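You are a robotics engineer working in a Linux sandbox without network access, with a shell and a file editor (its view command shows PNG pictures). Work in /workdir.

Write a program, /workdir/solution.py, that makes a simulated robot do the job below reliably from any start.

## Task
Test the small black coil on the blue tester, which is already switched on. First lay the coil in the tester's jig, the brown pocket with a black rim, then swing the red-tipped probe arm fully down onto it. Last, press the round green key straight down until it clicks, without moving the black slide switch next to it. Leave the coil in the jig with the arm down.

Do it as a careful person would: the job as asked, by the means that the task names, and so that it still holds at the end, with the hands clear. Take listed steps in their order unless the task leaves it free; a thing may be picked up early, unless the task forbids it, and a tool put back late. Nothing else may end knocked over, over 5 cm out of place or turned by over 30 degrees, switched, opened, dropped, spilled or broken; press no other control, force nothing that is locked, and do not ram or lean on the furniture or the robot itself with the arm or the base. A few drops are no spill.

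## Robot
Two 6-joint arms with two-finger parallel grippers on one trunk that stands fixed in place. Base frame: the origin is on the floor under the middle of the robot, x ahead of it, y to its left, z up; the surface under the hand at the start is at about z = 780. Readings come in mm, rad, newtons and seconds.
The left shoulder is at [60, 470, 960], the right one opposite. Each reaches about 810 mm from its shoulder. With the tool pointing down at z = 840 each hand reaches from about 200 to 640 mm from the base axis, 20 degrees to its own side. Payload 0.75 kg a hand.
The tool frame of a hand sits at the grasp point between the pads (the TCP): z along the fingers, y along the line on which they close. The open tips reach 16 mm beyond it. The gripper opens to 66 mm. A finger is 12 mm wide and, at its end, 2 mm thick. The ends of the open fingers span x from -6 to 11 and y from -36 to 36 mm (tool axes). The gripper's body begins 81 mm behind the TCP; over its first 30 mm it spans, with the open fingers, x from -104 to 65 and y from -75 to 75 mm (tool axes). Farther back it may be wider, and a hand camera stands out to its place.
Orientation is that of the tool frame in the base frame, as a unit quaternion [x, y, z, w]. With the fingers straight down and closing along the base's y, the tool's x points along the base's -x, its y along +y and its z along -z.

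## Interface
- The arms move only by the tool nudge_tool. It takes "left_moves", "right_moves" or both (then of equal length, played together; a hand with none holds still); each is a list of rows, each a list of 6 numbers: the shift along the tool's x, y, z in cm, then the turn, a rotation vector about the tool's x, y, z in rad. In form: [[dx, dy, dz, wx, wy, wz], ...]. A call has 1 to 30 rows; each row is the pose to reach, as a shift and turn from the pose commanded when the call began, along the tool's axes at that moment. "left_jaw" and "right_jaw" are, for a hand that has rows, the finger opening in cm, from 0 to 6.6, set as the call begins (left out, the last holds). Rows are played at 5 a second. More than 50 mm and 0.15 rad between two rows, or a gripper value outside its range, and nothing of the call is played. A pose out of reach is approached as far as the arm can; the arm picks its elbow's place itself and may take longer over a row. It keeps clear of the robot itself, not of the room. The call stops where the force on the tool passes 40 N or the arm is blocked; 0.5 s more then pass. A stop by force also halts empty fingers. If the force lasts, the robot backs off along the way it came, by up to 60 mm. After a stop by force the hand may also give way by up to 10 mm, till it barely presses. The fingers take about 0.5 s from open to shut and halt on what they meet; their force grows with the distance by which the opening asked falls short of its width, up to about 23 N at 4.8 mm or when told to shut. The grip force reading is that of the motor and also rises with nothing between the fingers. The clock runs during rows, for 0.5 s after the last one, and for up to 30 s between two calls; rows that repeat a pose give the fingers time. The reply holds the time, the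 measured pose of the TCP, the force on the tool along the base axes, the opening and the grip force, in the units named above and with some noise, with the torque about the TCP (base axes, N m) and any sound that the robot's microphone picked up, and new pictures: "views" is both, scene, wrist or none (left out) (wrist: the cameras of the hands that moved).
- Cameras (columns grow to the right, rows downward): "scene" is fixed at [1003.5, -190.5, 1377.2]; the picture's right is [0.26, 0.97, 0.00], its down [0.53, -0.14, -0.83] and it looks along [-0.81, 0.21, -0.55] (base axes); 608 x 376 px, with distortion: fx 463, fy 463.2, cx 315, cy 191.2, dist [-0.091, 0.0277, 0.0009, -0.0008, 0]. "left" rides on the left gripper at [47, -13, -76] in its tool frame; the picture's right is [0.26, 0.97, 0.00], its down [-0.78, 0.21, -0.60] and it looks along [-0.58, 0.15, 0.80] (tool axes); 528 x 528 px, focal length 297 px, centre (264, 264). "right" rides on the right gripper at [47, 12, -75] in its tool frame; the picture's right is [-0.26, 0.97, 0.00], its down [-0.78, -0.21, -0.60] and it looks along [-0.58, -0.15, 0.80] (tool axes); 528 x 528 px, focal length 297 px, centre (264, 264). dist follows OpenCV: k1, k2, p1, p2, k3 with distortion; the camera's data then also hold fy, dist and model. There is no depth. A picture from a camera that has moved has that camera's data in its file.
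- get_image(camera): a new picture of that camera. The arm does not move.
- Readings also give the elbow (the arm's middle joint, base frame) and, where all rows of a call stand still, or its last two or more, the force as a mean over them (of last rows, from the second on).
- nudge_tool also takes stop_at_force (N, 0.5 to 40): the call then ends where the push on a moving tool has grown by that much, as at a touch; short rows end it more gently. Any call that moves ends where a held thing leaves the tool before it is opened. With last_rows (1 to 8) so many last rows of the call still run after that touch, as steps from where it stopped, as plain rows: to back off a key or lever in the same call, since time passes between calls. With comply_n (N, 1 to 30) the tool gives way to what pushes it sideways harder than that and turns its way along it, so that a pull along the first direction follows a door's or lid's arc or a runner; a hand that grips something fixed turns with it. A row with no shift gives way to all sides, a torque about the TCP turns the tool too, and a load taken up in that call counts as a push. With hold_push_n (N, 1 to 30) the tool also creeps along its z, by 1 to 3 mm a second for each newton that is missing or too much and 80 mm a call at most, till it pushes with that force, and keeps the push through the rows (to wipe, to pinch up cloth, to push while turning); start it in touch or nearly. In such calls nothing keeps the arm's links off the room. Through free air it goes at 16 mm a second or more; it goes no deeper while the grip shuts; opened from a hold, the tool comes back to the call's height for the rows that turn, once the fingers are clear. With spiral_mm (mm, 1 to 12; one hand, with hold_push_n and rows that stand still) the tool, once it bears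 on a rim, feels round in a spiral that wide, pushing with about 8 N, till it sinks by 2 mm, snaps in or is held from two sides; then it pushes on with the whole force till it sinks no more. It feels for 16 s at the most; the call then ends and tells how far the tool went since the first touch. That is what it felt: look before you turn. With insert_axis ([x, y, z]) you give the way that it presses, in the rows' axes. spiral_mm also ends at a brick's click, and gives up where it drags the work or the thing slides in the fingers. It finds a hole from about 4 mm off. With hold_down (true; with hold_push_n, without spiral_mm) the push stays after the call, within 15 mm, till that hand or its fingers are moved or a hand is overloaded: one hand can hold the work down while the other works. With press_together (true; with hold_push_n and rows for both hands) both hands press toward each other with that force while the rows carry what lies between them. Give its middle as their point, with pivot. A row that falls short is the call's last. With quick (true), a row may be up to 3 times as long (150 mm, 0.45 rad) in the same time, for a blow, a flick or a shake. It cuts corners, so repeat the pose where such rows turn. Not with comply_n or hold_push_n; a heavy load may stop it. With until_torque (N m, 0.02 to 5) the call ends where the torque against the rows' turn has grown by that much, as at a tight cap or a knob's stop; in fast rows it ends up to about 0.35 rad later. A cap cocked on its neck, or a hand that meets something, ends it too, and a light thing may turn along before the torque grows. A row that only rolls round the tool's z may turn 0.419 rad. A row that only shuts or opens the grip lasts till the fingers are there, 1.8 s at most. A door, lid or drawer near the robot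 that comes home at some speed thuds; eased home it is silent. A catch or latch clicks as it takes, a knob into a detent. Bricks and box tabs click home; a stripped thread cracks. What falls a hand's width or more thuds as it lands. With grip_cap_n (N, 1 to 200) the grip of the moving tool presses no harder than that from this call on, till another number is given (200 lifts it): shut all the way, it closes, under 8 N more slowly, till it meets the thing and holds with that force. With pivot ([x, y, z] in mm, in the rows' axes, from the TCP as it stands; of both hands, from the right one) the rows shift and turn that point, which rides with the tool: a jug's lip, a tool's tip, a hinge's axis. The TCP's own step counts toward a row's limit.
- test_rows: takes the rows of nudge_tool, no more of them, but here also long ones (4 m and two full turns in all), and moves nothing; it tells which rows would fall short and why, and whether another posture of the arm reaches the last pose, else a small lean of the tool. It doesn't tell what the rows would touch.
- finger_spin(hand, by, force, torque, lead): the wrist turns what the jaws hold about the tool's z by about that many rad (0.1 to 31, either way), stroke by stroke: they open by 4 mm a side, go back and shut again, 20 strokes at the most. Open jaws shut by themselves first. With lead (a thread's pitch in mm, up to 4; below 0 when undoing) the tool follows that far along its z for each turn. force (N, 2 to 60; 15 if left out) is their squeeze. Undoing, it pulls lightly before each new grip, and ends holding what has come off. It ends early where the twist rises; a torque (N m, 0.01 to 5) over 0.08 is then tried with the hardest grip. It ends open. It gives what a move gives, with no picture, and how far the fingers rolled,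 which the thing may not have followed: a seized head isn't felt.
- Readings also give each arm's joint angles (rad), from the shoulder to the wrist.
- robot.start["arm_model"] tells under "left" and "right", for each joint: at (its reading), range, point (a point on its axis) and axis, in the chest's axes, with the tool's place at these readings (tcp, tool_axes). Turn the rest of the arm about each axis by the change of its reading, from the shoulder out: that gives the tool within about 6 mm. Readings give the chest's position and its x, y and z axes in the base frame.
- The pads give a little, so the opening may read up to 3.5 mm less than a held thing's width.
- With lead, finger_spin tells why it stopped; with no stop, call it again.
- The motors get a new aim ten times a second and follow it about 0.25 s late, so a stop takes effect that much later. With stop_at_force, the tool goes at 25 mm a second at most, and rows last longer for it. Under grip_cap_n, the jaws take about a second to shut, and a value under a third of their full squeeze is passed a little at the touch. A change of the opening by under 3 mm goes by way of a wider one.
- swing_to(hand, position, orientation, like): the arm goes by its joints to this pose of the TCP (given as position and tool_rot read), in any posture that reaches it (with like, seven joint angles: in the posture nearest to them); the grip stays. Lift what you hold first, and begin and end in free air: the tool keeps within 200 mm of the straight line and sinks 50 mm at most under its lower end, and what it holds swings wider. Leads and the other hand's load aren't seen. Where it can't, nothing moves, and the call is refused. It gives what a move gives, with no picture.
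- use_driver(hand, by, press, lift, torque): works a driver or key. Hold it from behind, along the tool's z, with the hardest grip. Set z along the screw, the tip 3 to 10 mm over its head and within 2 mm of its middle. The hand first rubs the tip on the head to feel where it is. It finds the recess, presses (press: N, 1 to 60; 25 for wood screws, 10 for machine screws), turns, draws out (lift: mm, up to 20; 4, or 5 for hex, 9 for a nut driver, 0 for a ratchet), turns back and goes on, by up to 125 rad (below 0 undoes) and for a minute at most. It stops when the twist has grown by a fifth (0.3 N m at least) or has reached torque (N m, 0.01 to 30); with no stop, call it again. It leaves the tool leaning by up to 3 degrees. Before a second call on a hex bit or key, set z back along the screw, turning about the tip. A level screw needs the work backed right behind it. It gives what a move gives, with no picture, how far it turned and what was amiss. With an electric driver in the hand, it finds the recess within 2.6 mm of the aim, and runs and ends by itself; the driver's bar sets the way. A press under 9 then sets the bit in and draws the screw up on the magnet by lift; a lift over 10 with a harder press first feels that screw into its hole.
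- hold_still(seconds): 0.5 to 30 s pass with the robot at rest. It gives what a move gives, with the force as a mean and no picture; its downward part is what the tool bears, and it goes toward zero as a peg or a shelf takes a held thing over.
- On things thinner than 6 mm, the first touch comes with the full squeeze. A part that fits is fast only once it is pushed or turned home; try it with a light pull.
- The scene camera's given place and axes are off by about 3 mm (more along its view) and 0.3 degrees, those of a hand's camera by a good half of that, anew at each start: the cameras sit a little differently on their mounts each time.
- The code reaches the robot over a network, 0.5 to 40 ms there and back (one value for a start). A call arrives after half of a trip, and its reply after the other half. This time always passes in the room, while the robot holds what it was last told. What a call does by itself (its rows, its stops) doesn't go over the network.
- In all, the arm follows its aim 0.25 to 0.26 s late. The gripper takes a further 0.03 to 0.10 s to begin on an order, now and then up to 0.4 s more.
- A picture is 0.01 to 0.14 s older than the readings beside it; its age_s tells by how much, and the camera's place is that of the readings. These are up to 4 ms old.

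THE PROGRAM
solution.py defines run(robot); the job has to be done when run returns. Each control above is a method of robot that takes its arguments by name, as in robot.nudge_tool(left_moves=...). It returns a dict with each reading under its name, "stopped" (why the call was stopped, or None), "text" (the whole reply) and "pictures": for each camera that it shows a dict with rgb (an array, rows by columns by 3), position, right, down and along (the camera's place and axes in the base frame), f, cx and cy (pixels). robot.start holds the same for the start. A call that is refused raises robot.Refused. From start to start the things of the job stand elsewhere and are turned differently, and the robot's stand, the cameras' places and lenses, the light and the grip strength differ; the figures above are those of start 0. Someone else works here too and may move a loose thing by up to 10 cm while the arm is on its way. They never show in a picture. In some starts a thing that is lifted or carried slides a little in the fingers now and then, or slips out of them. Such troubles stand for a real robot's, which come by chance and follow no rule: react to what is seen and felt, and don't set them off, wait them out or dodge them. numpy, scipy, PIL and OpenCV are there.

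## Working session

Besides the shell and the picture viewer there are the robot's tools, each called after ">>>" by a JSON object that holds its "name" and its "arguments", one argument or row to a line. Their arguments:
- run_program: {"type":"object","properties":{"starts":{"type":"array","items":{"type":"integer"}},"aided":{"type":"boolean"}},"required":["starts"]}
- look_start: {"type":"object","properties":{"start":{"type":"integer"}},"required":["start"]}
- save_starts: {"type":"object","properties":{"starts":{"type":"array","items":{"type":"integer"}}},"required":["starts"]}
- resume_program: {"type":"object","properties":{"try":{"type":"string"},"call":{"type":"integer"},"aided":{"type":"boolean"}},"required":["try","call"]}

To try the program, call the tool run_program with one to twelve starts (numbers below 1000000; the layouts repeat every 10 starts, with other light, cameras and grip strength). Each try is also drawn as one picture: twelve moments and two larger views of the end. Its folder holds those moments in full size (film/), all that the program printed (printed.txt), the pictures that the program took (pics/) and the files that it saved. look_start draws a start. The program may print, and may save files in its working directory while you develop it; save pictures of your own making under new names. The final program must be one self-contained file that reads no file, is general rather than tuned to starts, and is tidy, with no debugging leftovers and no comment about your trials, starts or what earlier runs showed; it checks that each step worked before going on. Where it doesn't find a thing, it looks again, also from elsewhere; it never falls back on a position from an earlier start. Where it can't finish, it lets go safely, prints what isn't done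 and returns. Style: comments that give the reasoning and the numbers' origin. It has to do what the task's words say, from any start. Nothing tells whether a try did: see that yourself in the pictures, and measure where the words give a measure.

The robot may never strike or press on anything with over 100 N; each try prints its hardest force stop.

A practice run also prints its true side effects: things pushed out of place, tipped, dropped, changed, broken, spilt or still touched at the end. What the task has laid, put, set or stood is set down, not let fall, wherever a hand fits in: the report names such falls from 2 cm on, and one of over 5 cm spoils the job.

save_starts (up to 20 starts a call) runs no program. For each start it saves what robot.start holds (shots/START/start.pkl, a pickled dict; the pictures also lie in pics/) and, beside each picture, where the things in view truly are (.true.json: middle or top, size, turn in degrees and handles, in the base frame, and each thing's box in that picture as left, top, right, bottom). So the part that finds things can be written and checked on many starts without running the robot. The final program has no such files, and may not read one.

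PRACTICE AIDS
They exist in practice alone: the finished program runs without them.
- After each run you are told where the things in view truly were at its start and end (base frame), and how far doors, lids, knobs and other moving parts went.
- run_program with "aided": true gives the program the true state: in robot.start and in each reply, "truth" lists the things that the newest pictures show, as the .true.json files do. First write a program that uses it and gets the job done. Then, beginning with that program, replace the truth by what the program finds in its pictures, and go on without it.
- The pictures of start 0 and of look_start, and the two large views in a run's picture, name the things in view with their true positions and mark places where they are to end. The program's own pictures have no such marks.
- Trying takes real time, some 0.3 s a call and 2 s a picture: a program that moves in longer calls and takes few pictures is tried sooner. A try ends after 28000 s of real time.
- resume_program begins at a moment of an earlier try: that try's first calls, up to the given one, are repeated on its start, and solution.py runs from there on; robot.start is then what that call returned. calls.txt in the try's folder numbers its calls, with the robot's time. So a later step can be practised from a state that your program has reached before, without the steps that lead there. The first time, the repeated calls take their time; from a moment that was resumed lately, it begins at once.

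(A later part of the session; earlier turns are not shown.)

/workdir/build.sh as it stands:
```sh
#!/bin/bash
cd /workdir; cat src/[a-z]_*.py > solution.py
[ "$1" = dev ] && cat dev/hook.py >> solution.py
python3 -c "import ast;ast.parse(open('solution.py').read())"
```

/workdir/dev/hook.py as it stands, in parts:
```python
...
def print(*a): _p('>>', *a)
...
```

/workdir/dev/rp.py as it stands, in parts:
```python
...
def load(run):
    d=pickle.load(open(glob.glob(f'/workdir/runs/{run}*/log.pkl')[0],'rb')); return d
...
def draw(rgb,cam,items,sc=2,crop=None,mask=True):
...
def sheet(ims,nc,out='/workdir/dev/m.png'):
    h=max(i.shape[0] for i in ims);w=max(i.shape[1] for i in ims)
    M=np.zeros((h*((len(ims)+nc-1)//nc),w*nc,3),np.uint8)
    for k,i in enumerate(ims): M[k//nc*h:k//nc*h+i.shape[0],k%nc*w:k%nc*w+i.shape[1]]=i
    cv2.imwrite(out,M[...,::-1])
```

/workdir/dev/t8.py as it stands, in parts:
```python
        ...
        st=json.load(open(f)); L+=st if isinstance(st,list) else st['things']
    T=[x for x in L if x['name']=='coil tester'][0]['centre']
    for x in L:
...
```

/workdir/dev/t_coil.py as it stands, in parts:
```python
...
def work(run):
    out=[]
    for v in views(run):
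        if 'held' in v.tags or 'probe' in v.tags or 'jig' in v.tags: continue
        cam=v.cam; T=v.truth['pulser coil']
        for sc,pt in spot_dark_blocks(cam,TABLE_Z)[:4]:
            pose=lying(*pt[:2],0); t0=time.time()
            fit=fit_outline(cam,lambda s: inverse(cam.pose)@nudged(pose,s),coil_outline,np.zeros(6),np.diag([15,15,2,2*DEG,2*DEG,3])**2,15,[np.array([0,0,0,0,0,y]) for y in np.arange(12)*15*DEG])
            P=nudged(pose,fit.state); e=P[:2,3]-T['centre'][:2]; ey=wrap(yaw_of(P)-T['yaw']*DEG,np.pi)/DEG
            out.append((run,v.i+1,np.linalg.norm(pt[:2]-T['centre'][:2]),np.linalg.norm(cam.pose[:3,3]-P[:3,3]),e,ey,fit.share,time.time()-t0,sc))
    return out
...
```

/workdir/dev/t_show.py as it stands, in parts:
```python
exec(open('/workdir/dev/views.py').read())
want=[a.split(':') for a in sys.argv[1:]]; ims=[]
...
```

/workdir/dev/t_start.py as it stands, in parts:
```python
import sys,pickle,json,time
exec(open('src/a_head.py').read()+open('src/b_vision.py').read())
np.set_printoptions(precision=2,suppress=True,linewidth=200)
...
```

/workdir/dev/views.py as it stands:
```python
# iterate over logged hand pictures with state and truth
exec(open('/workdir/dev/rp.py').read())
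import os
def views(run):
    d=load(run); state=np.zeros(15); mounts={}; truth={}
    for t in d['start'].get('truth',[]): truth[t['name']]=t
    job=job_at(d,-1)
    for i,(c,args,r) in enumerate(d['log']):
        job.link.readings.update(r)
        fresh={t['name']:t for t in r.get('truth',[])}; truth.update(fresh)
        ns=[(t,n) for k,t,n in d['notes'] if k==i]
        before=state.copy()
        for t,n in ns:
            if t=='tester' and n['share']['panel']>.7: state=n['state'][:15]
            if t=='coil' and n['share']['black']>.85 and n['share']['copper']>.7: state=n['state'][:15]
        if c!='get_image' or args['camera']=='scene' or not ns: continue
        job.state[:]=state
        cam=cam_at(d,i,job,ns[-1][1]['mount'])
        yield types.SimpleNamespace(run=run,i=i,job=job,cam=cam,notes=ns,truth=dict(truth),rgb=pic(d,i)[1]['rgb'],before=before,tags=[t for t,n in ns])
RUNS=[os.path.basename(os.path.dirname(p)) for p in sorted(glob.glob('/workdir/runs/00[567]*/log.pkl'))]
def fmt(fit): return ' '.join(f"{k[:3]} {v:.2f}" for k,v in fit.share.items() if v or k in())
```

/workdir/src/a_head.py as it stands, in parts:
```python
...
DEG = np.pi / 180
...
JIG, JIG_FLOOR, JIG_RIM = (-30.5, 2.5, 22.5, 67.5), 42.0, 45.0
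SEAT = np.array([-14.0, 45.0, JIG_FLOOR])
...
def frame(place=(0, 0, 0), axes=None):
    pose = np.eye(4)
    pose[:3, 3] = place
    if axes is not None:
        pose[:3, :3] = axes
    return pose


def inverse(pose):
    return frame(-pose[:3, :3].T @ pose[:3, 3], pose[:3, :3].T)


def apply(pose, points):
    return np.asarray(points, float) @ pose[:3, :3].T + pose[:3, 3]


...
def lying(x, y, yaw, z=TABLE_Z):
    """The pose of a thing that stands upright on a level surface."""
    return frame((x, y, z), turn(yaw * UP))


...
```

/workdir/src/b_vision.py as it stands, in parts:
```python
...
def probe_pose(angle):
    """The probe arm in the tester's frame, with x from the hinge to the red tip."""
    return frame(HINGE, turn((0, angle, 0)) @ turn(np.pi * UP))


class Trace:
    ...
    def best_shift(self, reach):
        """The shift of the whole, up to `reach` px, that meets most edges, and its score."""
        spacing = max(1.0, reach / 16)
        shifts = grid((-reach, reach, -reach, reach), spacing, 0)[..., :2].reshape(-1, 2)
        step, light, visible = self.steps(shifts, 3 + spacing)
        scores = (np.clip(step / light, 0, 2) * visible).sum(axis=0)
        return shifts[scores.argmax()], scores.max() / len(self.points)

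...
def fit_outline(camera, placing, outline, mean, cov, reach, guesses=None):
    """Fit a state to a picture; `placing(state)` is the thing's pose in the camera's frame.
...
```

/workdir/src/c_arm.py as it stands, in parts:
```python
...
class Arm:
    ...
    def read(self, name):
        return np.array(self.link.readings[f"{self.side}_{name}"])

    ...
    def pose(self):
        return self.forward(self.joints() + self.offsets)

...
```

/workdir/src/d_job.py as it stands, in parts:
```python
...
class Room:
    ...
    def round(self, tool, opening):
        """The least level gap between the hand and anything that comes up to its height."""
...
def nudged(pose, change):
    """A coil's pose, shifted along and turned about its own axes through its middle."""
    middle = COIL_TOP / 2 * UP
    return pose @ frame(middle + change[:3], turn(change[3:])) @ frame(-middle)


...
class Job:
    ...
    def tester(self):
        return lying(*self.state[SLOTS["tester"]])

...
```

View /workdir/dev/m.png

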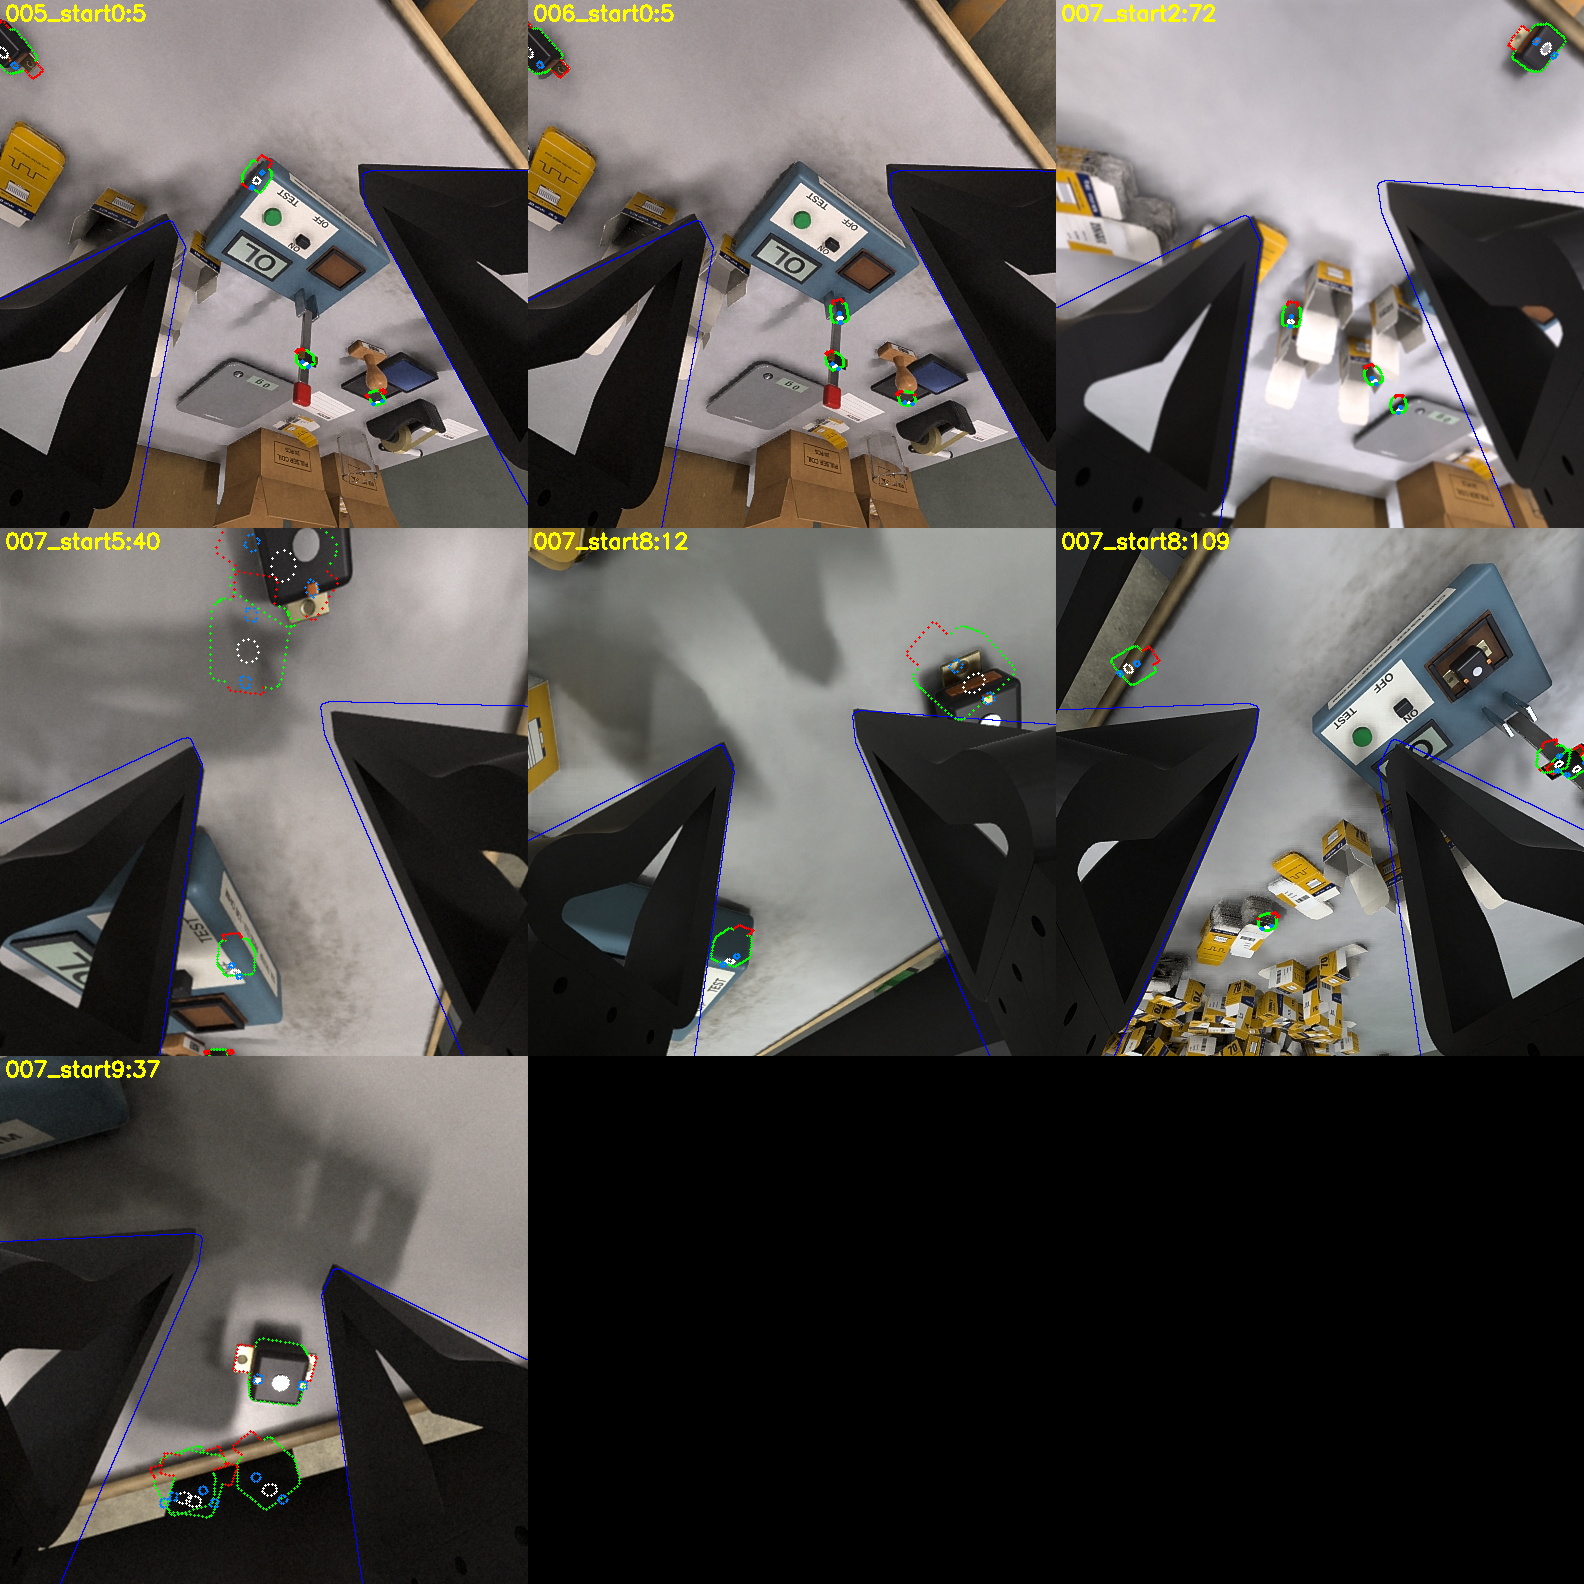

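```bash
cd /workdir && python3 - <<'EOF'
import pickle,numpy as np
R=pickle.load(open('dev/tc.pkl','rb'))
f=lambda r: f"{r[0][4:]}:{r[1]} d{r[3]:.0f} e{r[4].round(1)} y{r[5]:.0f} "+' '.join(f"{r[6][k]:.2f}" for k in('black','brass','copper','core'))+f" s{r[8]:.2f}"
m=lambda r:(r[6]['black']+r[6]['copper']+r[6]['core'])/3
pos=sorted([r for r in R if r[2]<32],key=m); neg=sorted([r for r in R if r[2]>=32],key=lambda r:-m(r))
for r in pos[:16]: print('+',f"{m(r):.2f}",f(r))
for r in neg[:8]: print('-',f"{m(r):.2f}",f(r))
EOF
cat > dev/t_held.py <<'EOF'
exec(open('/workdir/dev/views.py').read())
ims=[]
for run in RUNS:
  prev=None
  for v in views(run):
    if 'held' not in v.tags:
        if 'coil' in v.tags:
            n=[n for t,n in v.notes if t=='coil'][-1]; last=inverse(v.cam.pose@inverse(v.cam.mount))@n['obj']; prev=None
        continue
    cam=v.cam
    if prev is None:
        held=[n for t,n in v.notes if t=='held'][0]; held=held['obj']
    else: held=prev
    across=np.abs(held[1,:3]); spread=np.append(4-3*across,(2+6*across)*DEG)
    fit=fit_outline(cam,lambda s: inverse(cam.mount)@nudged(held,s),coil_outline,np.zeros(6),np.diag(spread)**2,8)
    P=nudged(held,fit.state)
    if prev is None: prev=P
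    T=v.truth['pulser coil']; tool=cam.pose@inverse(cam.mount); c=apply(inverse(tool),T['centre'])
    print(run[4:],v.i+1,'T' if 'tester' in v.tags else ' ',fit.state[:3].round(1),(fit.state[3:]/DEG).round(0),fmt(fit),'| vs truth',(apply(P,[0,0,10])-c).round(1), 'w',cam.arm.opening)
    if 'tester' in v.tags: 
        im=draw(v.rgb,cam,[(tool@P,coil_outline)],1.5,260); cv2.putText(im,f'{run[-1]}:{v.i+1}',(5,20),0,.7,(255,255,0),2); ims.append(im)
sheet(ims,6)
EOF
python3 dev/t_held.py
```

```text
+ 0.13 start2:60 d138 e[6.5 6.3] y28 0.08 0.33 0.30 0.00 s0.22
+ 0.21 start5:40 d120 e[5.  4.1] y44 0.14 0.21 0.25 0.25 s0.24
+ 0.37 start8:12 d144 e[ 10.3 -11.3] y29 0.15 0.00 0.55 0.42 s0.37
+ 0.42 start0:5 d370 e[10.2 -8.9] y-4 0.62 0.20 0.50 0.12 s0.41
+ 0.84 start5:52 d126 e[-3.2  3.4] y-0 0.91 0.35 0.60 1.00 s0.61
+ 0.86 start2:72 d342 e[0.7 7.1] y-0 0.62 0.07 0.95 1.00 s0.51
+ 0.86 start9:37 d144 e[5.6 3.2] y-2 0.82 0.04 0.75 1.00 s0.42
+ 0.87 start0:5 d371 e[  8.3 -13.5] y0 0.78 1.00 1.00 0.83 s0.47
+ 0.88 start5:55 d107 e[-3.4  3.8] y-1 0.93 0.08 0.70 1.00 s0.60
+ 0.88 start2:115 d341 e[0.4 7.3] y-1 0.63 0.07 1.00 1.00 s0.51
+ 0.89 start3:125 d114 e[-0.8 -2.5] y0 0.92 0.87 0.75 1.00 s0.69
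+ 0.90 start0:16 d110 e[ 6.1 -8.5] y-0 0.89 0.60 0.80 1.00 s0.77
+ 0.91 start3:59 d131 e[-0.1 -2.5] y0 0.98 0.67 0.75 1.00 s0.75
+ 0.92 start4:62 d132 e[ 8.1 -6.2] y0 0.87 0.42 0.90 1.00 s0.53
+ 0.92 start3:40 d112 e[ 0.1 -3.1] y-0 0.92 0.80 0.85 1.00 s0.67
+ 0.92 start4:16 d108 e[5.7 1. ] y0 0.92 1.00 0.85 1.00 s0.61
- 0.70 start8:109 d440 e[193.9  28.8] y4 0.76 0.56 1.00 0.33 s0.55
- 0.62 start0:58 d415 e[289.7  59.9] y41 0.59 0.26 0.70 0.58 s0.30
- 0.61 start7:108 d554 e[ 225.2 -110.4] y-47 0.43 0.73 0.40 1.00 s0.31
- 0.59 start0:53 d359 e[185.5  71.2] y16 0.57 0.15 0.55 0.67 s0.29
- 0.58 start5:30 d458 e[292.7 -56. ] y12 0.52 0.41 0.55 0.67 s0.32
- 0.57 start0:43 d455 e[283.  -40.6] y39 0.44 0.47 0.60 0.67 s0.42
- 0.57 start0:43 d456 e[283.4 -41.1] y39 0.44 0.47 0.60 0.67 s0.35
- 0.57 start9:64 d549 e[334.7  20.3] y-39 0.69 0.53 0.10 0.92 s0.29
start0 33   [ 0.  -0.  -0.3] [-0.  0. -0.] bla 0.92 bra 0.96 cop 0.85 cor 1.00 | vs truth [ 0.3 -7.3  0.5] w 23.1
start0 35   [-0.  -0.4  0. ] [-0.  0. -0.] bla 0.96 bra 0.85 cop 0.95 cor 1.00 | vs truth [-0.9 -7.7 -1.3] w 23.1
start0 19   [ 0.1 -0.1  0.3] [-0.  0. -0.] bla 0.85 bra 0.73 cop 0.90 cor 1.00 | vs truth [-5.4  9.3 -1. ] w 23.1
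start0 21   [-0.8  0.7 -0.3] [1. 0. 0.] bla 0.82 bra 0.47 cop 0.90 cor 1.00 | vs truth [-9.   8.7 -0.6] w 23.1
start0 47   [-0.1 -0.   0.2] [-0.  0. -0.] bla 1.00 bra 0.91 cop 1.00 cor 1.00 | vs truth [10.3 -3.9  5.1] w 22.4
start0 49 T [ 0.   0.2 -1.1] [-0.  0. -0.] bla 1.00 bra 0.27 cop 0.67 cor 1.00 | vs truth [9.2 1.4 4.3] w 22.4
start0 53 T [-2.8 -5.1  0.7] [-1.  2.  1.] bla 0.22 bra 0.39 cop 0.35 | vs truth [15.9  4.1  5.1] w 22.4
start0 56 T [-3.5 -7.1 -1.3] [-8.  2.  1.] bla 0.41 bra 0.50 cop 0.30 cor 0.08 | vs truth [16.7  4.7  7.9] w 22.4
start0 58 T [-0.1  0.4 -1.8] [1. 0. 1.] bla 0.97 bra 0.20 cop 1.00 cor 1.00 | vs truth [9.7 1.4 5.4] w 22.4
start1 24   [-0.1  0.  -0. ] [ 0.  1. -0.] bla 1.00 bra 0.67 cop 0.86 cor 1.00 | vs truth [-0.5 -2.9 -0.1] w 22.4
start1 26 T [-0.4  0.3 -0.7] [ 1.  1. -0.] bla 0.97 bra 0.25 cop 0.71 cor 1.00 | vs truth [-0.5  2.2  1.6] w 22.4
start1 28 T [-0.7  0.4 -1. ] [1. 1. 0.] bla 0.79 cop 0.86 cor 1.00 | vs truth [0.8 1.  1.3] w 22.4
start1 32 T [-0.8  0.4 -1.3] [1. 1. 0.] bla 0.78 cop 0.86 cor 1.00 | vs truth [1.  0.5 1.3] w 22.4
start1 34 T [-1.   0.2 -2.2] [0. 1. 1.] bla 0.76 cop 0.71 cor 1.00 | vs truth [1.  0.9 2.2] w 22.4
start2 20   [ 0.1 -0.  -0.3] [ 0. -0.  0.] bla 1.00 bra 0.77 cop 0.85 cor 1.00 | vs truth [-4.4  1.1 -1.8] w 22.8
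start2 22   [ 0.6  0.  -3.5] [-0. -1. -0.] bla 1.00 bra 0.73 cop 0.85 cor 1.00 | vs truth [-4.4  0.1 -2.8] w 22.8
start2 44   [ 0.2 -0.  -0.3] [ 0.  0. -0.] bla 0.96 bra 0.67 cop 0.85 cor 1.00 | vs truth [-2.5 -3.7 -0.2] w 22.8
start2 46   [ 0.2  0.  -0.4] [-0. -0.  0.] bla 0.93 bra 0.53 cop 0.85 cor 1.00 | vs truth [-2.4 -3.5  0.4] w 22.8
start3 18   [ 0.1 -0.  -0.3] [-0.  0.  0.] bla 0.92 bra 0.93 cop 0.85 cor 1.00 | vs truth [ 1.4 -1.4 -0.4] w 23.2
start3 20   [-1.1 -0.6 -3.5] [-0.  0.  0.] bla 0.95 bra 0.60 cop 0.70 cor 1.00 | vs truth [ 3.2  0.5 -0.8] w 23.2
start3 43   [ 0.2 -0.2 -0.4] [-1.  0.  0.] bla 0.93 bra 0.80 cop 0.70 cor 1.00 | vs truth [ 3.5 -0.3  0.1] w 23.2
start3 45   [0.1 0.4 0. ] [-0. -0.  0.] bla 0.90 bra 0.73 cop 0.75 cor 1.00 | vs truth [ 3.4 -0.1  0.1] w 23.2
start3 64   [ 0.4 -0.1 -0.6] [-0. -0.  0.] bla 0.90 bra 0.80 cop 0.70 cor 1.00 | vs truth [ 3.   0.2 -1.2] w 23.2
start3 66   [ 0.  -0.3 -0.3] [-0. -0.  0.] bla 0.87 bra 0.60 cop 0.65 cor 1.00 | vs truth [ 2.2  0.9 -0.4] w 23.2
start3 85   [ 0.1 -0.  -0.1] [ 0. -0. -0.] bla 0.90 bra 0.80 cop 0.65 cor 1.00 | vs truth [ 2.1  0.5 -1.1] w 23.2
start3 87   [-0.  -0.3 -0.5] [-0. -0.  0.] bla 0.95 bra 0.67 cop 0.75 cor 1.00 | vs truth [2.5 0.7 0.1] w 23.2
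start3 106   [ 0.3 -0.1 -0.6] [ 0. -0. -0.] bla 0.90 bra 0.73 cop 0.75 cor 1.00 | vs truth [ 3.2  1.2 -0.8] w 23.2
start3 108   [ 0.5 -0.  -0.1] [-0. -0.  0.] bla 0.95 bra 0.73 cop 0.75 cor 1.00 | vs truth [ 3.   0.6 -0.2] w 23.2
start3 131   [ 0.1 -0.  -0.3] [ 0.  0. -0.] bla 0.93 bra 0.67 cop 0.70 cor 1.00 | vs truth [ 3.5  0.8 -1. ] w 23.2
start3 133   [-0.1 -0.1 -0.3] [ 0. -0. -0.] bla 0.90 bra 0.47 cop 0.70 cor 1.00 | vs truth [ 4.   1.3 -0.5] w 23.2
start4 19   [ 0.  -0.1 -0.1] [-0.  0.  1.] bla 0.93 bra 1.00 cop 0.80 cor 1.00 | vs truth [-4.2 -3.1  0.1] w 22.9
start4 21   [-1.2 -0.4  0.3] [-0.  0.  0.] bla 0.88 bra 0.73 cop 0.80 cor 1.00 | vs truth [ 1.  -4.8  0.2] w 22.9
start4 43   [-0.   0.1  0.1] [0. 0. 0.] bla 0.88 bra 0.80 cop 0.85 cor 1.00 | vs truth [ 4.4 -7.6  0.1] w 22.9
start4 45   [-0.2 -0.1  0. ] [-0. -0.  0.] bla 0.88 bra 0.73 cop 0.85 cor 1.00 | vs truth [ 4.6 -8.8  0.3] w 22.9
start4 67   [-0.3 -0.5  0.9] [4. 0. 1.] bla 1.03 bra 0.36 cop 0.60 cor 1.00 | vs truth [8.6 6.3 1.6] w 22.4
start4 69   [-0.2 -0.1 -9.2] [-2. -0. -0.] bla 1.00 bra 0.26 cop 0.70 cor 1.00 | vs truth [8.2 6.7 1.6] w 22.4
start4 90   [-0.  -0.   0.3] [-0.  1. -1.] bla 1.00 cop 0.90 cor 1.00 | vs truth [-4.9 -1.2 -1.4] w 22.4
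start4 93 T [-0.6  0.2  0.9] [-8. -2.  0.] bla 0.88 cop 0.70 cor 1.00 | vs truth [ 9.8  1.9 -0.7] w 22.4
start4 95 T [-0.3  2.6 -0.7] [5. 0. 1.] bla 0.68 cop 0.70 cor 1.00 | vs truth [10.4  1.3  2.5] w 22.4
start4 99 T [-0.   1.4 -4.5] [-1.  1.  0.] bla 0.90 cop 1.00 cor 1.00 | vs truth [8.  0.9 6.2] w 22.4
start4 101 T [ 0.1  1.1 -4.7] [-0. -0.  0.] bla 0.76 cop 0.80 cor 1.00 | vs truth [8.1 1.6 6.1] w 22.4
start5 20   [ 0.2 -0.  -0.3] [-0.  0. -0.] bla 0.75 bra 0.93 cop 0.75 cor 1.00 | vs truth [-1.1  7.  -2.5] w 22.8
start5 22   [ 0.4 -0.5 -3.1] [-1.  0.  0.] bla 0.93 bra 0.67 cop 0.90 cor 1.00 | vs truth [-3.8  4.8 -1.7] w 22.8
start5 58   [ 0.2 -0.2  0.4] [ 6. -1.  1.] bla 0.94 bra 0.45 cop 0.57 cor 1.00 | vs truth [-3.3 -3.4 -0.5] w 22.3
start5 60   [-0.2  0.9 -0.9] [-1.  0. -1.] bla 1.00 bra 0.10 cop 0.71 cor 1.00 | vs truth [-3.9 -2.3  1.1] w 22.3
start5 85   [-0.1 -0.1  0.7] [-1. -1. -0.] bla 1.00 bra 0.89 cop 0.83 cor 1.00 | vs truth [-2.1 -0.4 -0.4] w 22.5
start5 87 T [ 0.   0.2 -3. ] [ 3. -0.  1.] bla 1.00 bra 0.33 cop 0.83 cor 1.00 | vs truth [0.4 1.2 1.9] w 22.3
start5 91 T [-0.2  0.9 -3.2] [ 2. -0.  0.] bla 0.94 bra 0.11 cop 0.83 cor 1.00 | vs truth [0.9 1.1 2.5] w 22.3
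start5 92 T [-0.4  0.9 -2.8] [ 3. -0.  1.] bla 0.97 bra 0.38 cop 0.83 cor 1.00 | vs truth [1.  1.5 2.2] w 22.3
start5 94 T [-2.9 -7.1 10.2] [-5.  0.  1.] bla 0.38 bra 0.35 cop 0.12 cor 0.09 | vs truth [12.6  4.6 -8.2] w 22.3
start7 21   [ 0.5 -0.2 -0.8] [-1. -1.  0.] bla 0.97 bra 0.73 cop 0.90 cor 1.00 | vs truth [-3.2 -3.1  0.7] w 22.9
start7 23   [ 0.7 -0.1 -0.3] [-0.  0. -0.] bla 0.94 bra 0.67 cop 0.85 cor 1.00 | vs truth [-3.8 -4.3  0.6] w 22.9
start7 47   [ 0.7 -0.3 -1.1] [-1. -1. -0.] bla 0.97 bra 0.53 cop 0.85 cor 1.00 | vs truth [-3.4 -7.   0. ] w 22.9
start7 49   [-0.  -0.  -0.2] [ 0. -0.  0.] bla 0.97 bra 0.60 cop 0.85 cor 1.00 | vs truth [-3.2 -7.3  0.1] w 22.9
start7 73   [-0.1  0.   0.4] [ 1.  0. -0.] bla 1.00 bra 0.50 cop 0.78 cor 1.00 | vs truth [ 0.1 -1.5 -1.2] w 23.8
start7 75 T [-0.1  0.1 -3.5] [ 2. -0.  1.] bla 0.94 bra 0.50 cop 0.50 cor 1.00 | vs truth [-2.5 -0.9  1.5] w 22.4
start8 38   [ 0.2 -0.   0.3] [ 0. -1.  0.] bla 0.89 bra 1.00 cop 0.90 cor 1.00 | vs truth [-7.3  2.7 -2.3] w 23.0
start8 40   [-0.8 -0.6 -1. ] [ 0. -0. -0.] bla 0.81 bra 0.73 cop 0.85 cor 1.00 | vs truth [-7.3  4.1 -1.9] w 23.0
start8 58   [0.  0.  0.5] [ 0.  0. -0.] bla 0.97 bra 0.78 cop 1.11 cor 1.00 | vs truth [-3.1 -2.  -1.4] w 22.3
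start8 61 T [ 1.   0.4 -1.2] [-1.  0. -0.] bla 0.80 bra 0.22 cop 1.00 cor 1.00 | vs truth [ 1.1 -0.6  3.9] w 22.3
start9 19   [ 0.1 -0.  -0.2] [ 0.  0. -0.] bla 0.97 bra 0.67 cop 0.85 cor 1.00 | vs truth [-1.1 -0.3 -0.5] w 23.0
start9 21   [ 0.6 -1.1 -0.6] [-0. -0.  0.] bla 0.89 bra 1.00 cop 0.85 cor 1.00 | vs truth [-1.1 -1.4 -0.1] w 23.0
start9 89   [-0.2 -0.1  0.5] [-1. -0. -0.] bla 1.00 bra 0.50 cop 0.75 cor 1.00 | vs truth [ 4.4 -9.1  1.3] w 22.7
start9 91 T [-0.1 -0.2 -1.4] [1. 0. 0.] bla 0.96 bra 0.25 cop 0.89 cor 1.00 | vs truth [ 4.9 -1.2  2.8] w 22.7
start9 93 T [-0.3 -0.2 -2.3] [-0. -0. -0.] bla 0.94 bra 0.15 cop 0.78 cor 1.00 | vs truth [ 5.  -1.9  3.3] w 22.7
start9 94 T [-2.2 -8.2  5.5] [-3.  4.  1.] bla 0.12 bra 0.57 cop 0.20 cor 0.17 | vs truth [15.6 -0.4 -1.8] w 22.7
start9 96 T [ 5.3 -5.4  4.8] [-1. -1.  0.] bla 0.35 bra 0.17 cop 0.20 cor 0.17 | vs truth [12.6 -7.2 -1.4] w 22.7
```

View /workdir/dev/m.png

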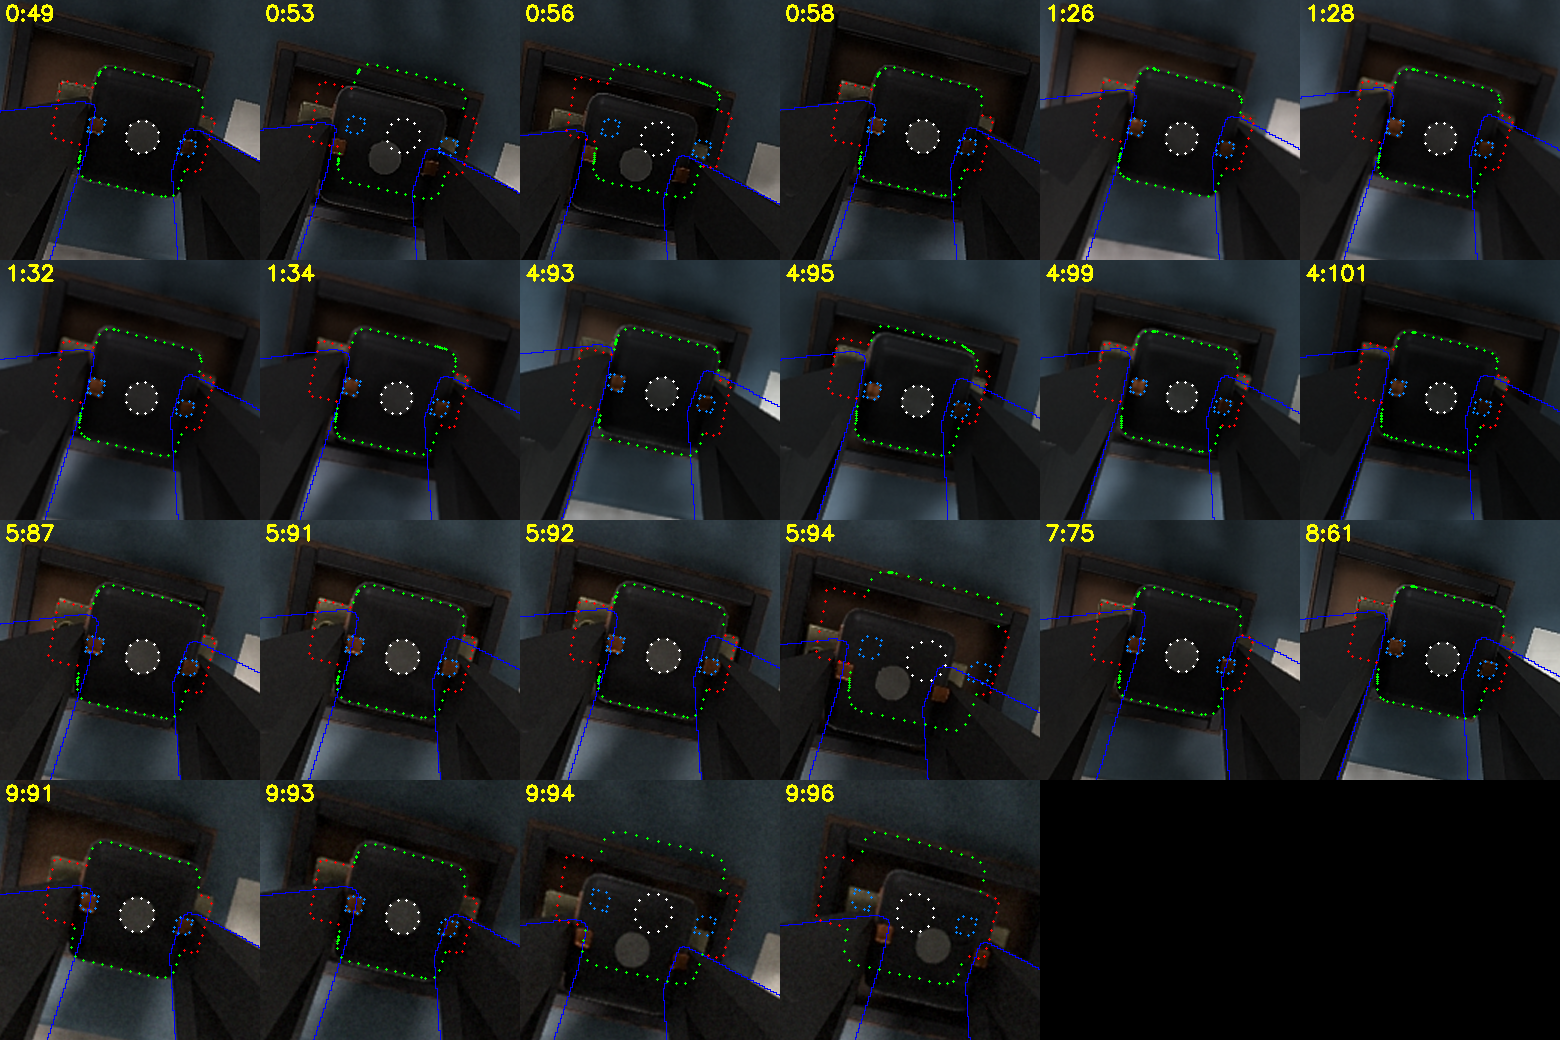

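```bash
cd /workdir && python3 - <<'EOF'
p='src/b_vision.py'; s=open(p).read()
s=s.replace('''        scores = (np.clip(step / light, 0, 2) * visible).sum(axis=0)
        return shifts[scores.argmax()], scores.max() / len(self.points)''','''        met = np.clip(step / light, 0, 2) * visible
        # Each kind has an equal say: the small marks are the telling ones.
        scores = sum(met[self.kinds == kind].mean(axis=0) for kind in np.unique(self.kinds))
        return shifts[scores.argmax()], scores.max()''')
open(p,'w').write(s)
EOF
./build.sh dev; python3 dev/t_held.py | grep ' T '; OMP_NUM_THREADS=1 python3 dev/t_coil.py | cut -c1-90 | sed -n '1,10p;18,30p'
cat > dev/t_jig.py <<'EOF'
exec(open('/workdir/dev/views.py').read())
ims=[]; ims2=[]
for run in RUNS:
  for v in views(run):
    cam=v.cam; tester=v.job.tester; T=v.truth['pulser coil']; TT=v.truth['coil tester']
    true_t=lying(*TT['centre'][:2],(TT['yaw']+90)*DEG)
    if 'probe' in v.tags:
        t0=time.time()
        fit=fit_outline(cam,lambda s: inverse(cam.pose)@tester@probe_pose(s[0])@frame(s[1:]),red_tip_outline,np.array([1.,0,0,0]),np.diag([2,.5,1,.5])**2,5,[np.array([a*DEG,0,0,0]) for a in range(0,106,5)])
        print(run[4:],v.i+1,'probe',round(fit.state[0]/DEG,1),'true',v.truth['probe arm']['now'],fit.state[1:].round(1),fmt(fit),fit.matched,'T' if 'tester' in v.tags else '', f'{time.time()-t0:.2f}')
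    if T['centre'][2]>825 and 'tester' in v.tags and 'held' not in v.tags:
        seat=tester@lying(*SEAT[:2],np.pi/2,SEAT[2])
        fit=fit_outline(cam,lambda s: inverse(cam.pose)@nudged(seat,s),coil_outline,np.zeros(6),np.diag([6,6,1.5,3*DEG,3*DEG,10*DEG])**2,8)
        tr=apply(inverse(true_t@lying(*SEAT[:2],np.pi/2,SEAT[2])),T['centre'])-[0,0,10]
        print(run[4:],v.i+1,'   JIG',fit.state[:3].round(1),(fit.state[3:]/DEG).round(0),'true',tr.round(1),fmt(fit),'probe',v.truth['probe arm']['now'],f"d{np.linalg.norm(cam.pose[:3,3]-seat[:3,3]):.0f}")
        im=draw(v.rgb,cam,[(nudged(seat,fit.state),coil_outline)],1.5,260); cv2.putText(im,f'{run[-1]}:{v.i+1}',(5,20),0,.7,(255,255,0),2); ims.append(im)
sheet(ims,7)
EOF
python3 dev/t_jig.py
```

```text
start0 49 T [ 0.   0.2 -1.1] [-0.  1. -0.] bla 1.00 bra 0.27 cop 0.67 cor 1.00 | vs truth [9.2 1.4 4.3] w 22.4
start0 53 T [-0.3  0.3 -2. ] [ 1. -0.  0.] bla 0.91 bra 0.27 cop 1.00 cor 1.00 | vs truth [9.9 1.5 5.7] w 22.4
start0 56 T [-0.3  0.3 -1.9] [1. 0. 0.] bla 0.94 bra 0.09 cop 1.00 cor 1.00 | vs truth [9.6 1.5 5.8] w 22.4
start0 58 T [-0.1  0.4 -1.8] [1. 0. 1.] bla 0.97 bra 0.20 cop 1.00 cor 1.00 | vs truth [9.7 1.4 5.4] w 22.4
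start1 26 T [-0.4  0.3 -0.7] [ 1.  1. -0.] bla 0.97 bra 0.25 cop 0.71 cor 1.00 | vs truth [-0.5  2.2  1.6] w 22.4
start1 28 T [-0.7  0.4 -1. ] [1. 1. 0.] bla 0.79 cop 0.86 cor 1.00 | vs truth [0.8 1.  1.3] w 22.4
start1 32 T [-0.8  0.4 -1.3] [1. 1. 0.] bla 0.78 cop 0.86 cor 1.00 | vs truth [1.  0.5 1.3] w 22.4
start1 34 T [-1.   0.2 -2.2] [0. 1. 1.] bla 0.76 cop 0.71 cor 1.00 | vs truth [1.  0.9 2.2] w 22.4
start4 93 T [-0.4  0.9 -4.4] [-1.  0.  0.] bla 0.95 cop 0.90 cor 1.00 | vs truth [8.7 2.1 4.4] w 22.4
start4 95 T [-0.3  2.6 -0.6] [5. 0. 1.] bla 0.70 cop 0.70 cor 1.00 | vs truth [10.4  1.3  2.5] w 22.4
start4 99 T [-0.1  1.4 -4.7] [-0.  1.  0.] bla 0.97 cop 1.00 cor 1.00 | vs truth [8.  0.9 6.4] w 22.4
start4 101 T [ 0.1  1.1 -4.7] [-0. -0.  0.] bla 0.76 cop 0.80 cor 1.00 | vs truth [8.1 1.6 6.1] w 22.4
start5 87 T [ 0.   0.2 -3. ] [ 3. -0.  1.] bla 1.00 bra 0.33 cop 0.83 cor 1.00 | vs truth [0.4 1.2 1.9] w 22.3
start5 91 T [-0.2  0.9 -3.2] [ 2. -0.  0.] bla 0.94 bra 0.11 cop 0.83 cor 1.00 | vs truth [0.9 1.1 2.5] w 22.3
start5 92 T [-0.4  0.9 -2.8] [ 3. -0.  1.] bla 0.97 bra 0.38 cop 0.83 cor 1.00 | vs truth [1.  1.5 2.2] w 22.3
start5 94 T [-0.   0.3 -2.7] [2. 0. 1.] bla 1.00 bra 0.11 cop 0.83 cor 1.00 | vs truth [1.2 1.8 1.6] w 22.3
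start7 75 T [-0.1  0.1 -3.6] [ 2. -0.  1.] bla 0.94 bra 0.50 cop 0.50 cor 1.00 | vs truth [-2.5 -0.9  1.6] w 22.4
start8 61 T [ 1.   0.4 -1.2] [-1.  0. -0.] bla 0.80 bra 0.22 cop 1.00 cor 1.00 | vs truth [ 1.1 -0.6  3.9] w 22.3
start9 91 T [-0.1 -0.2 -1.4] [1. 0. 0.] bla 0.96 bra 0.25 cop 0.89 cor 1.00 | vs truth [ 4.9 -1.2  2.8] w 22.7
start9 93 T [-0.3 -0.2 -2.3] [-0. -0. -0.] bla 0.94 bra 0.15 cop 0.78 cor 1.00 | vs truth [ 5.  -1.9  3.3] w 22.7
start9 94 T [-0.3 -0.  -2. ] [1. 0. 0.] bla 0.85 bra 0.27 cop 0.78 cor 1.00 | vs truth [ 5.3 -2.2  2.4] w 22.7
start9 96 T [-0.1 -0.1 -1.7] [-0.  0.  0.] bla 0.88 cop 0.78 cor 0.92 | vs truth [ 5.4 -1.8  2.8] w 22.7
133 793
+ 0.19 start0:5 d365 e[-0.4 -5.3] y-23 0.12 0.10 0.16 0.42 t0.22 s0.41
+ 0.20 start5:40 d120 e[5.  4.1] y44 0.14 0.21 0.25 0.25 t0.21 s0.24
+ 0.21 start0:5 d364 e[ 1.5 -2.6] y-51 0.14 0.08 0.10 0.58 t0.22 s0.47
+ 0.29 start8:12 d147 e[ 2.2 -6.7] y37 0.39 0.00 0.28 0.42 t0.20 s0.37
+ 0.65 start2:72 d342 e[0.7 7.2] y-0 0.63 0.07 0.95 1.00 t0.22 s0.51
+ 0.67 start2:115 d341 e[0.4 7.3] y-1 0.63 0.07 1.00 1.00 t0.21 s0.51
+ 0.69 start9:37 d144 e[5.6 3.2] y-2 0.82 0.04 0.75 1.00 t0.21 s0.42
+ 0.73 start5:55 d107 e[-3.4  3.8] y-1 0.93 0.08 0.70 1.00 t0.22 s0.60
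+ 0.75 start5:52 d126 e[-3.2  3.4] y-0 0.91 0.35 0.60 1.00 t0.22 s0.61
- 1.01 start0:43 d357 e[-14.9  18.4] y-4 1.02 0.93 1.05 1.00 t0.24 s0.66
- 1.00 start0:48 d360 e[-15.1  18.3] y-4 1.00 1.00 1.00 1.00 t0.23 s0.70
- 1.00 start0:53 d360 e[-15.   18.4] y-4 1.00 1.00 1.00 1.00 t0.23 s0.74
- 0.99 start0:58 d360 e[-15.   18.2] y-4 0.98 1.00 1.00 1.00 t0.23 s0.70
- 0.81 start4:64 d110 e[ 8.6 -6.8] y-0 0.93 0.27 0.90 1.00 t0.21 s0.40
- 0.68 start8:109 d440 e[193.9  28.8] y4 0.76 0.56 1.00 0.33 t0.16 s0.55
- 0.58 start2:110 d720 e[420.9 -73.6] y83 0.73 0.56 0.45 0.42 t0.09 s0.39
- 0.55 start9:64 d563 e[346.7  32. ] y40 0.44 0.46 0.60 0.83 t0.05 s0.29
- 0.55 start8:153 d718 e[ 293.6 -203.9] y52 0.69 0.27 0.20 0.92 t0.04 s0.27
- 0.55 start4:10 d460 e[220.5 318.7] y34 0.53 0.56 0.20 0.92 t0.07 s0.50
yaw err [ 0.42  1.22 51.42]
start0 61    JIG [ 1.   0.9 -0.2] [-3. -0. -1.] true [1. 1. 0.] bla 0.73 bra 0.27 cop 0.95 cor 1.00 probe 105.0 d157
start0 63 probe 106.0 true 105.0 [ 0.1  0.9 -0.1] red 1.00 43 T 0.04
start0 63    JIG [ 0.5  1.6 -0.3] [ 1.  2. -0.] true [1. 1. 0.] bla 0.18 bra 0.04 cop 1.00 cor 1.00 probe 105.0 d249
start0 67 probe 105.9 true 105.0 [ 0.3  0.7 -0.1] red 1.00 42 T 0.05
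start0 67    JIG [ 0.9  1.4 -0.5] [-0. -0. -3.] true [1. 1. 0.] bla 0.77 bra 0.07 cop 0.90 cor 1.00 probe 105.0 d223
start0 69 probe 105.4 true 105.0 [ 0.6 -0.  -0.1] red 1.00 43  0.06
start0 72 probe 77.9 true 77.4 [0.1 0.6 0. ] red 1.00 22  0.06
start0 74 probe 47.7 true 47.3 [0.4 0.9 0.1] red 0.82 18  0.06
start0 76 probe 19.8 true 16.4 [0.6 0.8 0. ] red 0.91 20  0.07
start0 78 probe 0.6 true -0.2 [-0.6  1.  -0. ] red 0.92 23  0.07
start0 81 probe 1.2 true -0.0 [ 0.4 -0.2  0. ] red 1.00 40 T 0.07
start0 81    JIG [-8.5  4.2  0.6] [ 1. -0.  0.] true [0. 1. 0.] bla 0.24 bra 0.38 cor 0.17 probe -0.0 d152
start0 83    JIG [-8.   4.6 -0.8] [ 3.  1. -0.] true [0. 1. 0.] bla 0.42 bra 0.47 cop 0.10 cor 0.25 probe -0.0 d177
start0 87    JIG [ -2.5 -10.1  -0.1] [-0. -0.  2.] true [0. 1. 0.] bra 0.69 probe -0.0 d146
start1 37    JIG [ 3.9 -0.1  0.2] [-3. -2. -2.] true [3. 0. 0.] bla 0.45 bra 0.18 cop 0.95 cor 1.00 probe 105.0 d153
start1 39 probe 105.9 true 105.0 [ 0.   0.5 -0. ] red 1.00 43 T 0.04
start1 39    JIG [ 3.3 -0.2 -0.1] [-4. -1. -2.] true [3. 0. 0.] bla 0.26 bra 0.14 cop 1.00 cor 1.00 probe 105.0 d253
start1 43 probe 106.1 true 105.0 [ 0.1  0.5 -0.1] red 1.00 43 T 0.05
start1 43    JIG [ 3.2  0.2 -0.3] [-2.  0. -3.] true [3. 0. 0.] bla 0.36 bra 0.14 cop 0.95 cor 1.00 probe 105.0 d229
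start1 47 probe 106.0 true 105.0 [ 0.5  0.8 -0.1] red 0.98 40  0.06
start1 50 probe 81.0 true 81.3 [0.1 1.5 0. ] red 1.00 27  0.05
start1 52 probe 47.3 true 48.0 [0.3 1.2 0.1] red 1.05 21  0.06
start1 54 probe 21.4 true 20.2 [ 1.1  1.2 -0. ] red 1.00 24  0.07
start1 56 probe 1.0 true -0.2 [0.2 1.  0. ] red 0.96 22  0.07
start1 59 probe 0.9 true -0.0 [ 0.4 -0.4  0. ] red 1.00 41 T 0.07
start1 59    JIG [-8.7  3.9  0.3] [ 1. -1. -0.] true [3. 0. 0.] bla 0.27 bra 0.38 cor 0.33 probe -0.0 d158
start1 66    JIG [-2.8 -1.8 -0.3] [-1. -2.  0.] true [3. 0. 0.] bla 0.31 bra 0.47 cop 0.15 cor 0.25 probe -0.0 d192
start1 70    JIG [-9.6  1.4  1.3] [-3. -0. -0.] true [3. 0. 0.] bla 0.36 bra 0.53 cop 0.30 cor 0.38 probe -0.0 d164
start4 104    JIG [ 1.   0.  -0.7] [-3.  1. -1.] true [1. 0. 0.] bla 0.70 bra 0.22 cop 1.00 cor 1.00 probe 105.0 d153
start4 106 probe 105.8 true 105.0 [ 0.   0.4 -0. ] red 1.00 42 T 0.04
start4 106    JIG [ 1.  -0.1 -0.4] [-3.  1. -2.] true [1. 0. 0.] bla 0.33 bra 0.18 cop 1.00 cor 1.00 probe 105.0 d253
start4 110 probe 106.0 true 105.0 [ 0.1  0.4 -0.1] red 1.00 43 T 0.05
start4 110    JIG [ 1.3  0.6 -0.4] [ 1.  0. -2.] true [1. 0. 0.] bla 0.58 bra 0.04 cop 1.00 cor 1.00 probe 105.0 d229
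start4 114 probe 105.5 true 105.0 [ 0.3  0.2 -0.1] red 1.00 42  0.06
start4 117 probe 79.4 true 79.0 [ 0.  -0.3  0. ] red 0.94 29  0.05
start4 119 probe 45.4 true 45.0 [ 0.2 -0.2  0.1] red 1.00 28  0.06
start4 121 probe 19.0 true 16.3 [ 0.3 -0.3 -0. ] red 0.93 27  0.07
start4 123 probe 0.7 true -0.2 [ 0.4 -1.4  0. ] red 0.93 26  0.07
start4 126 probe 0.5 true -0.0 [ 0.2 -0.2  0. ] red 1.00 41 T 0.07
start4 126    JIG [-8.3  3.4  0.3] [2. 1. 2.] true [ 1. -1.  0.] bla 0.20 bra 0.38 cor 0.33 probe -0.0 d153
start4 128    JIG [-8.6  2.2  1.9] [-2.  4.  0.] true [ 1. -1.  0.] bla 0.49 bra 0.53 cop 0.25 cor 0.25 probe -0.0 d178
start4 133    JIG [-10.4 -12.1  -0.4] [ 1. -1. -9.] true [ 1. -1.  0.] bla 0.36 bra 0.20 probe -0.0 d144
start5 97    JIG [ 2.7  0.3 -0. ] [-3. -0. -1.] true [3. 1. 0.] bla 0.53 bra 0.23 cop 1.00 cor 1.00 probe 105.0 d141
start5 99 probe 106.0 true 105.0 [ 0.1  0.6 -0. ] red 1.00 43 T 0.04
start5 99    JIG [3.2 0.  0.1] [-4. -4. -1.] true [3. 1. 0.] bla 0.24 bra 0.50 cop 1.00 cor 1.00 probe 105.0 d248
start5 103 probe 106.2 true 105.0 [ 0.2  0.4 -0.1] red 1.00 42 T 0.05
start5 103    JIG [2.9 1.  0. ] [ 1. -1. -1.] true [3. 1. 0.] bla 0.74 cop 1.00 cor 1.00 probe 105.0 d229
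start5 105 probe 105.6 true 105.0 [ 0.6  0.1 -0.1] red 1.00 42  0.06
start5 108 probe 80.9 true 80.2 [0.1 0.2 0. ] red 1.00 21  0.05
start5 110 probe 48.2 true 47.9 [ 0.3 -0.3  0.2] red 1.00 17  0.06
start5 112 probe 22.0 true 20.2 [ 1.4 -0.3 -0. ] red 1.00 21  0.07
start5 114 probe 1.6 true -0.2 [ 0.4 -0.7  0. ] red 0.89 17  0.07
start5 117 probe 2.0 true -0.0 [ 0.4 -0.5  0. ] red 1.00 41 T 0.07
start5 117    JIG [ 4.5  4.5 -0. ] [ 2. -4. -1.] true [2.3 0.2 0. ] bla 0.42 bra 0.26 cor 0.17 probe -0.0 d150
start5 119    JIG [-8.5  5.   1.4] [-0.  3.  2.] true [2.3 0.2 0. ] bla 0.35 bra 0.53 cop 0.20 cor 0.17 probe -0.0 d182
start5 122    JIG [-8.2  6.1 -0.3] [-0. -1.  1.] true [2.3 0.2 0. ] bla 0.12 bra 0.47 probe -0.0 d143
start9 99    JIG [-3.3 -1.2  0.9] [-3.  4. -1.] true [-3. -1.  0.] bla 0.36 bra 0.54 cop 1.00 cor 1.00 probe 105.0 d155
start9 101 probe 106.4 true 105.0 [ 0.1  0.8 -0. ] red 1.00 42 T 0.04
start9 101    JIG [-3.9 -1.6 -0.1] [-4.  5. -1.] true [-3. -1.  0.] bla 0.23 bra 0.57 cop 1.00 cor 1.00 probe 105.0 d246
start9 105 probe 106.2 true 105.0 [ 0.2  0.7 -0.1] red 1.00 41 T 0.05
start9 105    JIG [-3.9 -1.3  0.4] [-3.  4. -2.] true [-3. -1.  0.] bla 0.19 bra 0.42 cop 0.90 cor 1.00 probe 105.0 d223
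start9 108 probe 105.4 true 105.0 [ 0.4  0.8 -0.1] red 1.00 42  0.06
start9 111 probe 80.6 true 80.3 [0.  0.3 0. ] red 1.00 21  0.05
start9 113 probe 47.9 true 48.1 [0.3 0.2 0.1] red 0.90 19  0.06
start9 115 probe 20.6 true 18.9 [1.3 0.2 0. ] red 0.96 24  0.07
start9 117 probe 2.0 true -0.2 [0.5 0.2 0. ] red 0.77 17  0.07
start9 120 probe 1.0 true -0.0 [ 0.4 -0.   0. ] red 1.00 40 T 0.07
start9 120    JIG [-8.   4.5  0.9] [ 2.  2. -7.] true [-2.8 -1.7  0. ] bla 0.27 bra 0.19 cop 0.20 cor 0.33 probe -0.0 d156
start9 127    JIG [-3.4  0.2  0.8] [ 2. -6.  4.] true [-2.8 -1.7  0. ] bla 0.52 bra 0.27 cop 0.35 cor 0.25 probe -0.0 d193
start9 130    JIG [-12.2  -5.   -0.4] [ 1.  4. -0.] true [-2.8 -1.7  0. ] bla 0.28 bra 0.53 cop 0.25 probe -0.0 d161
```

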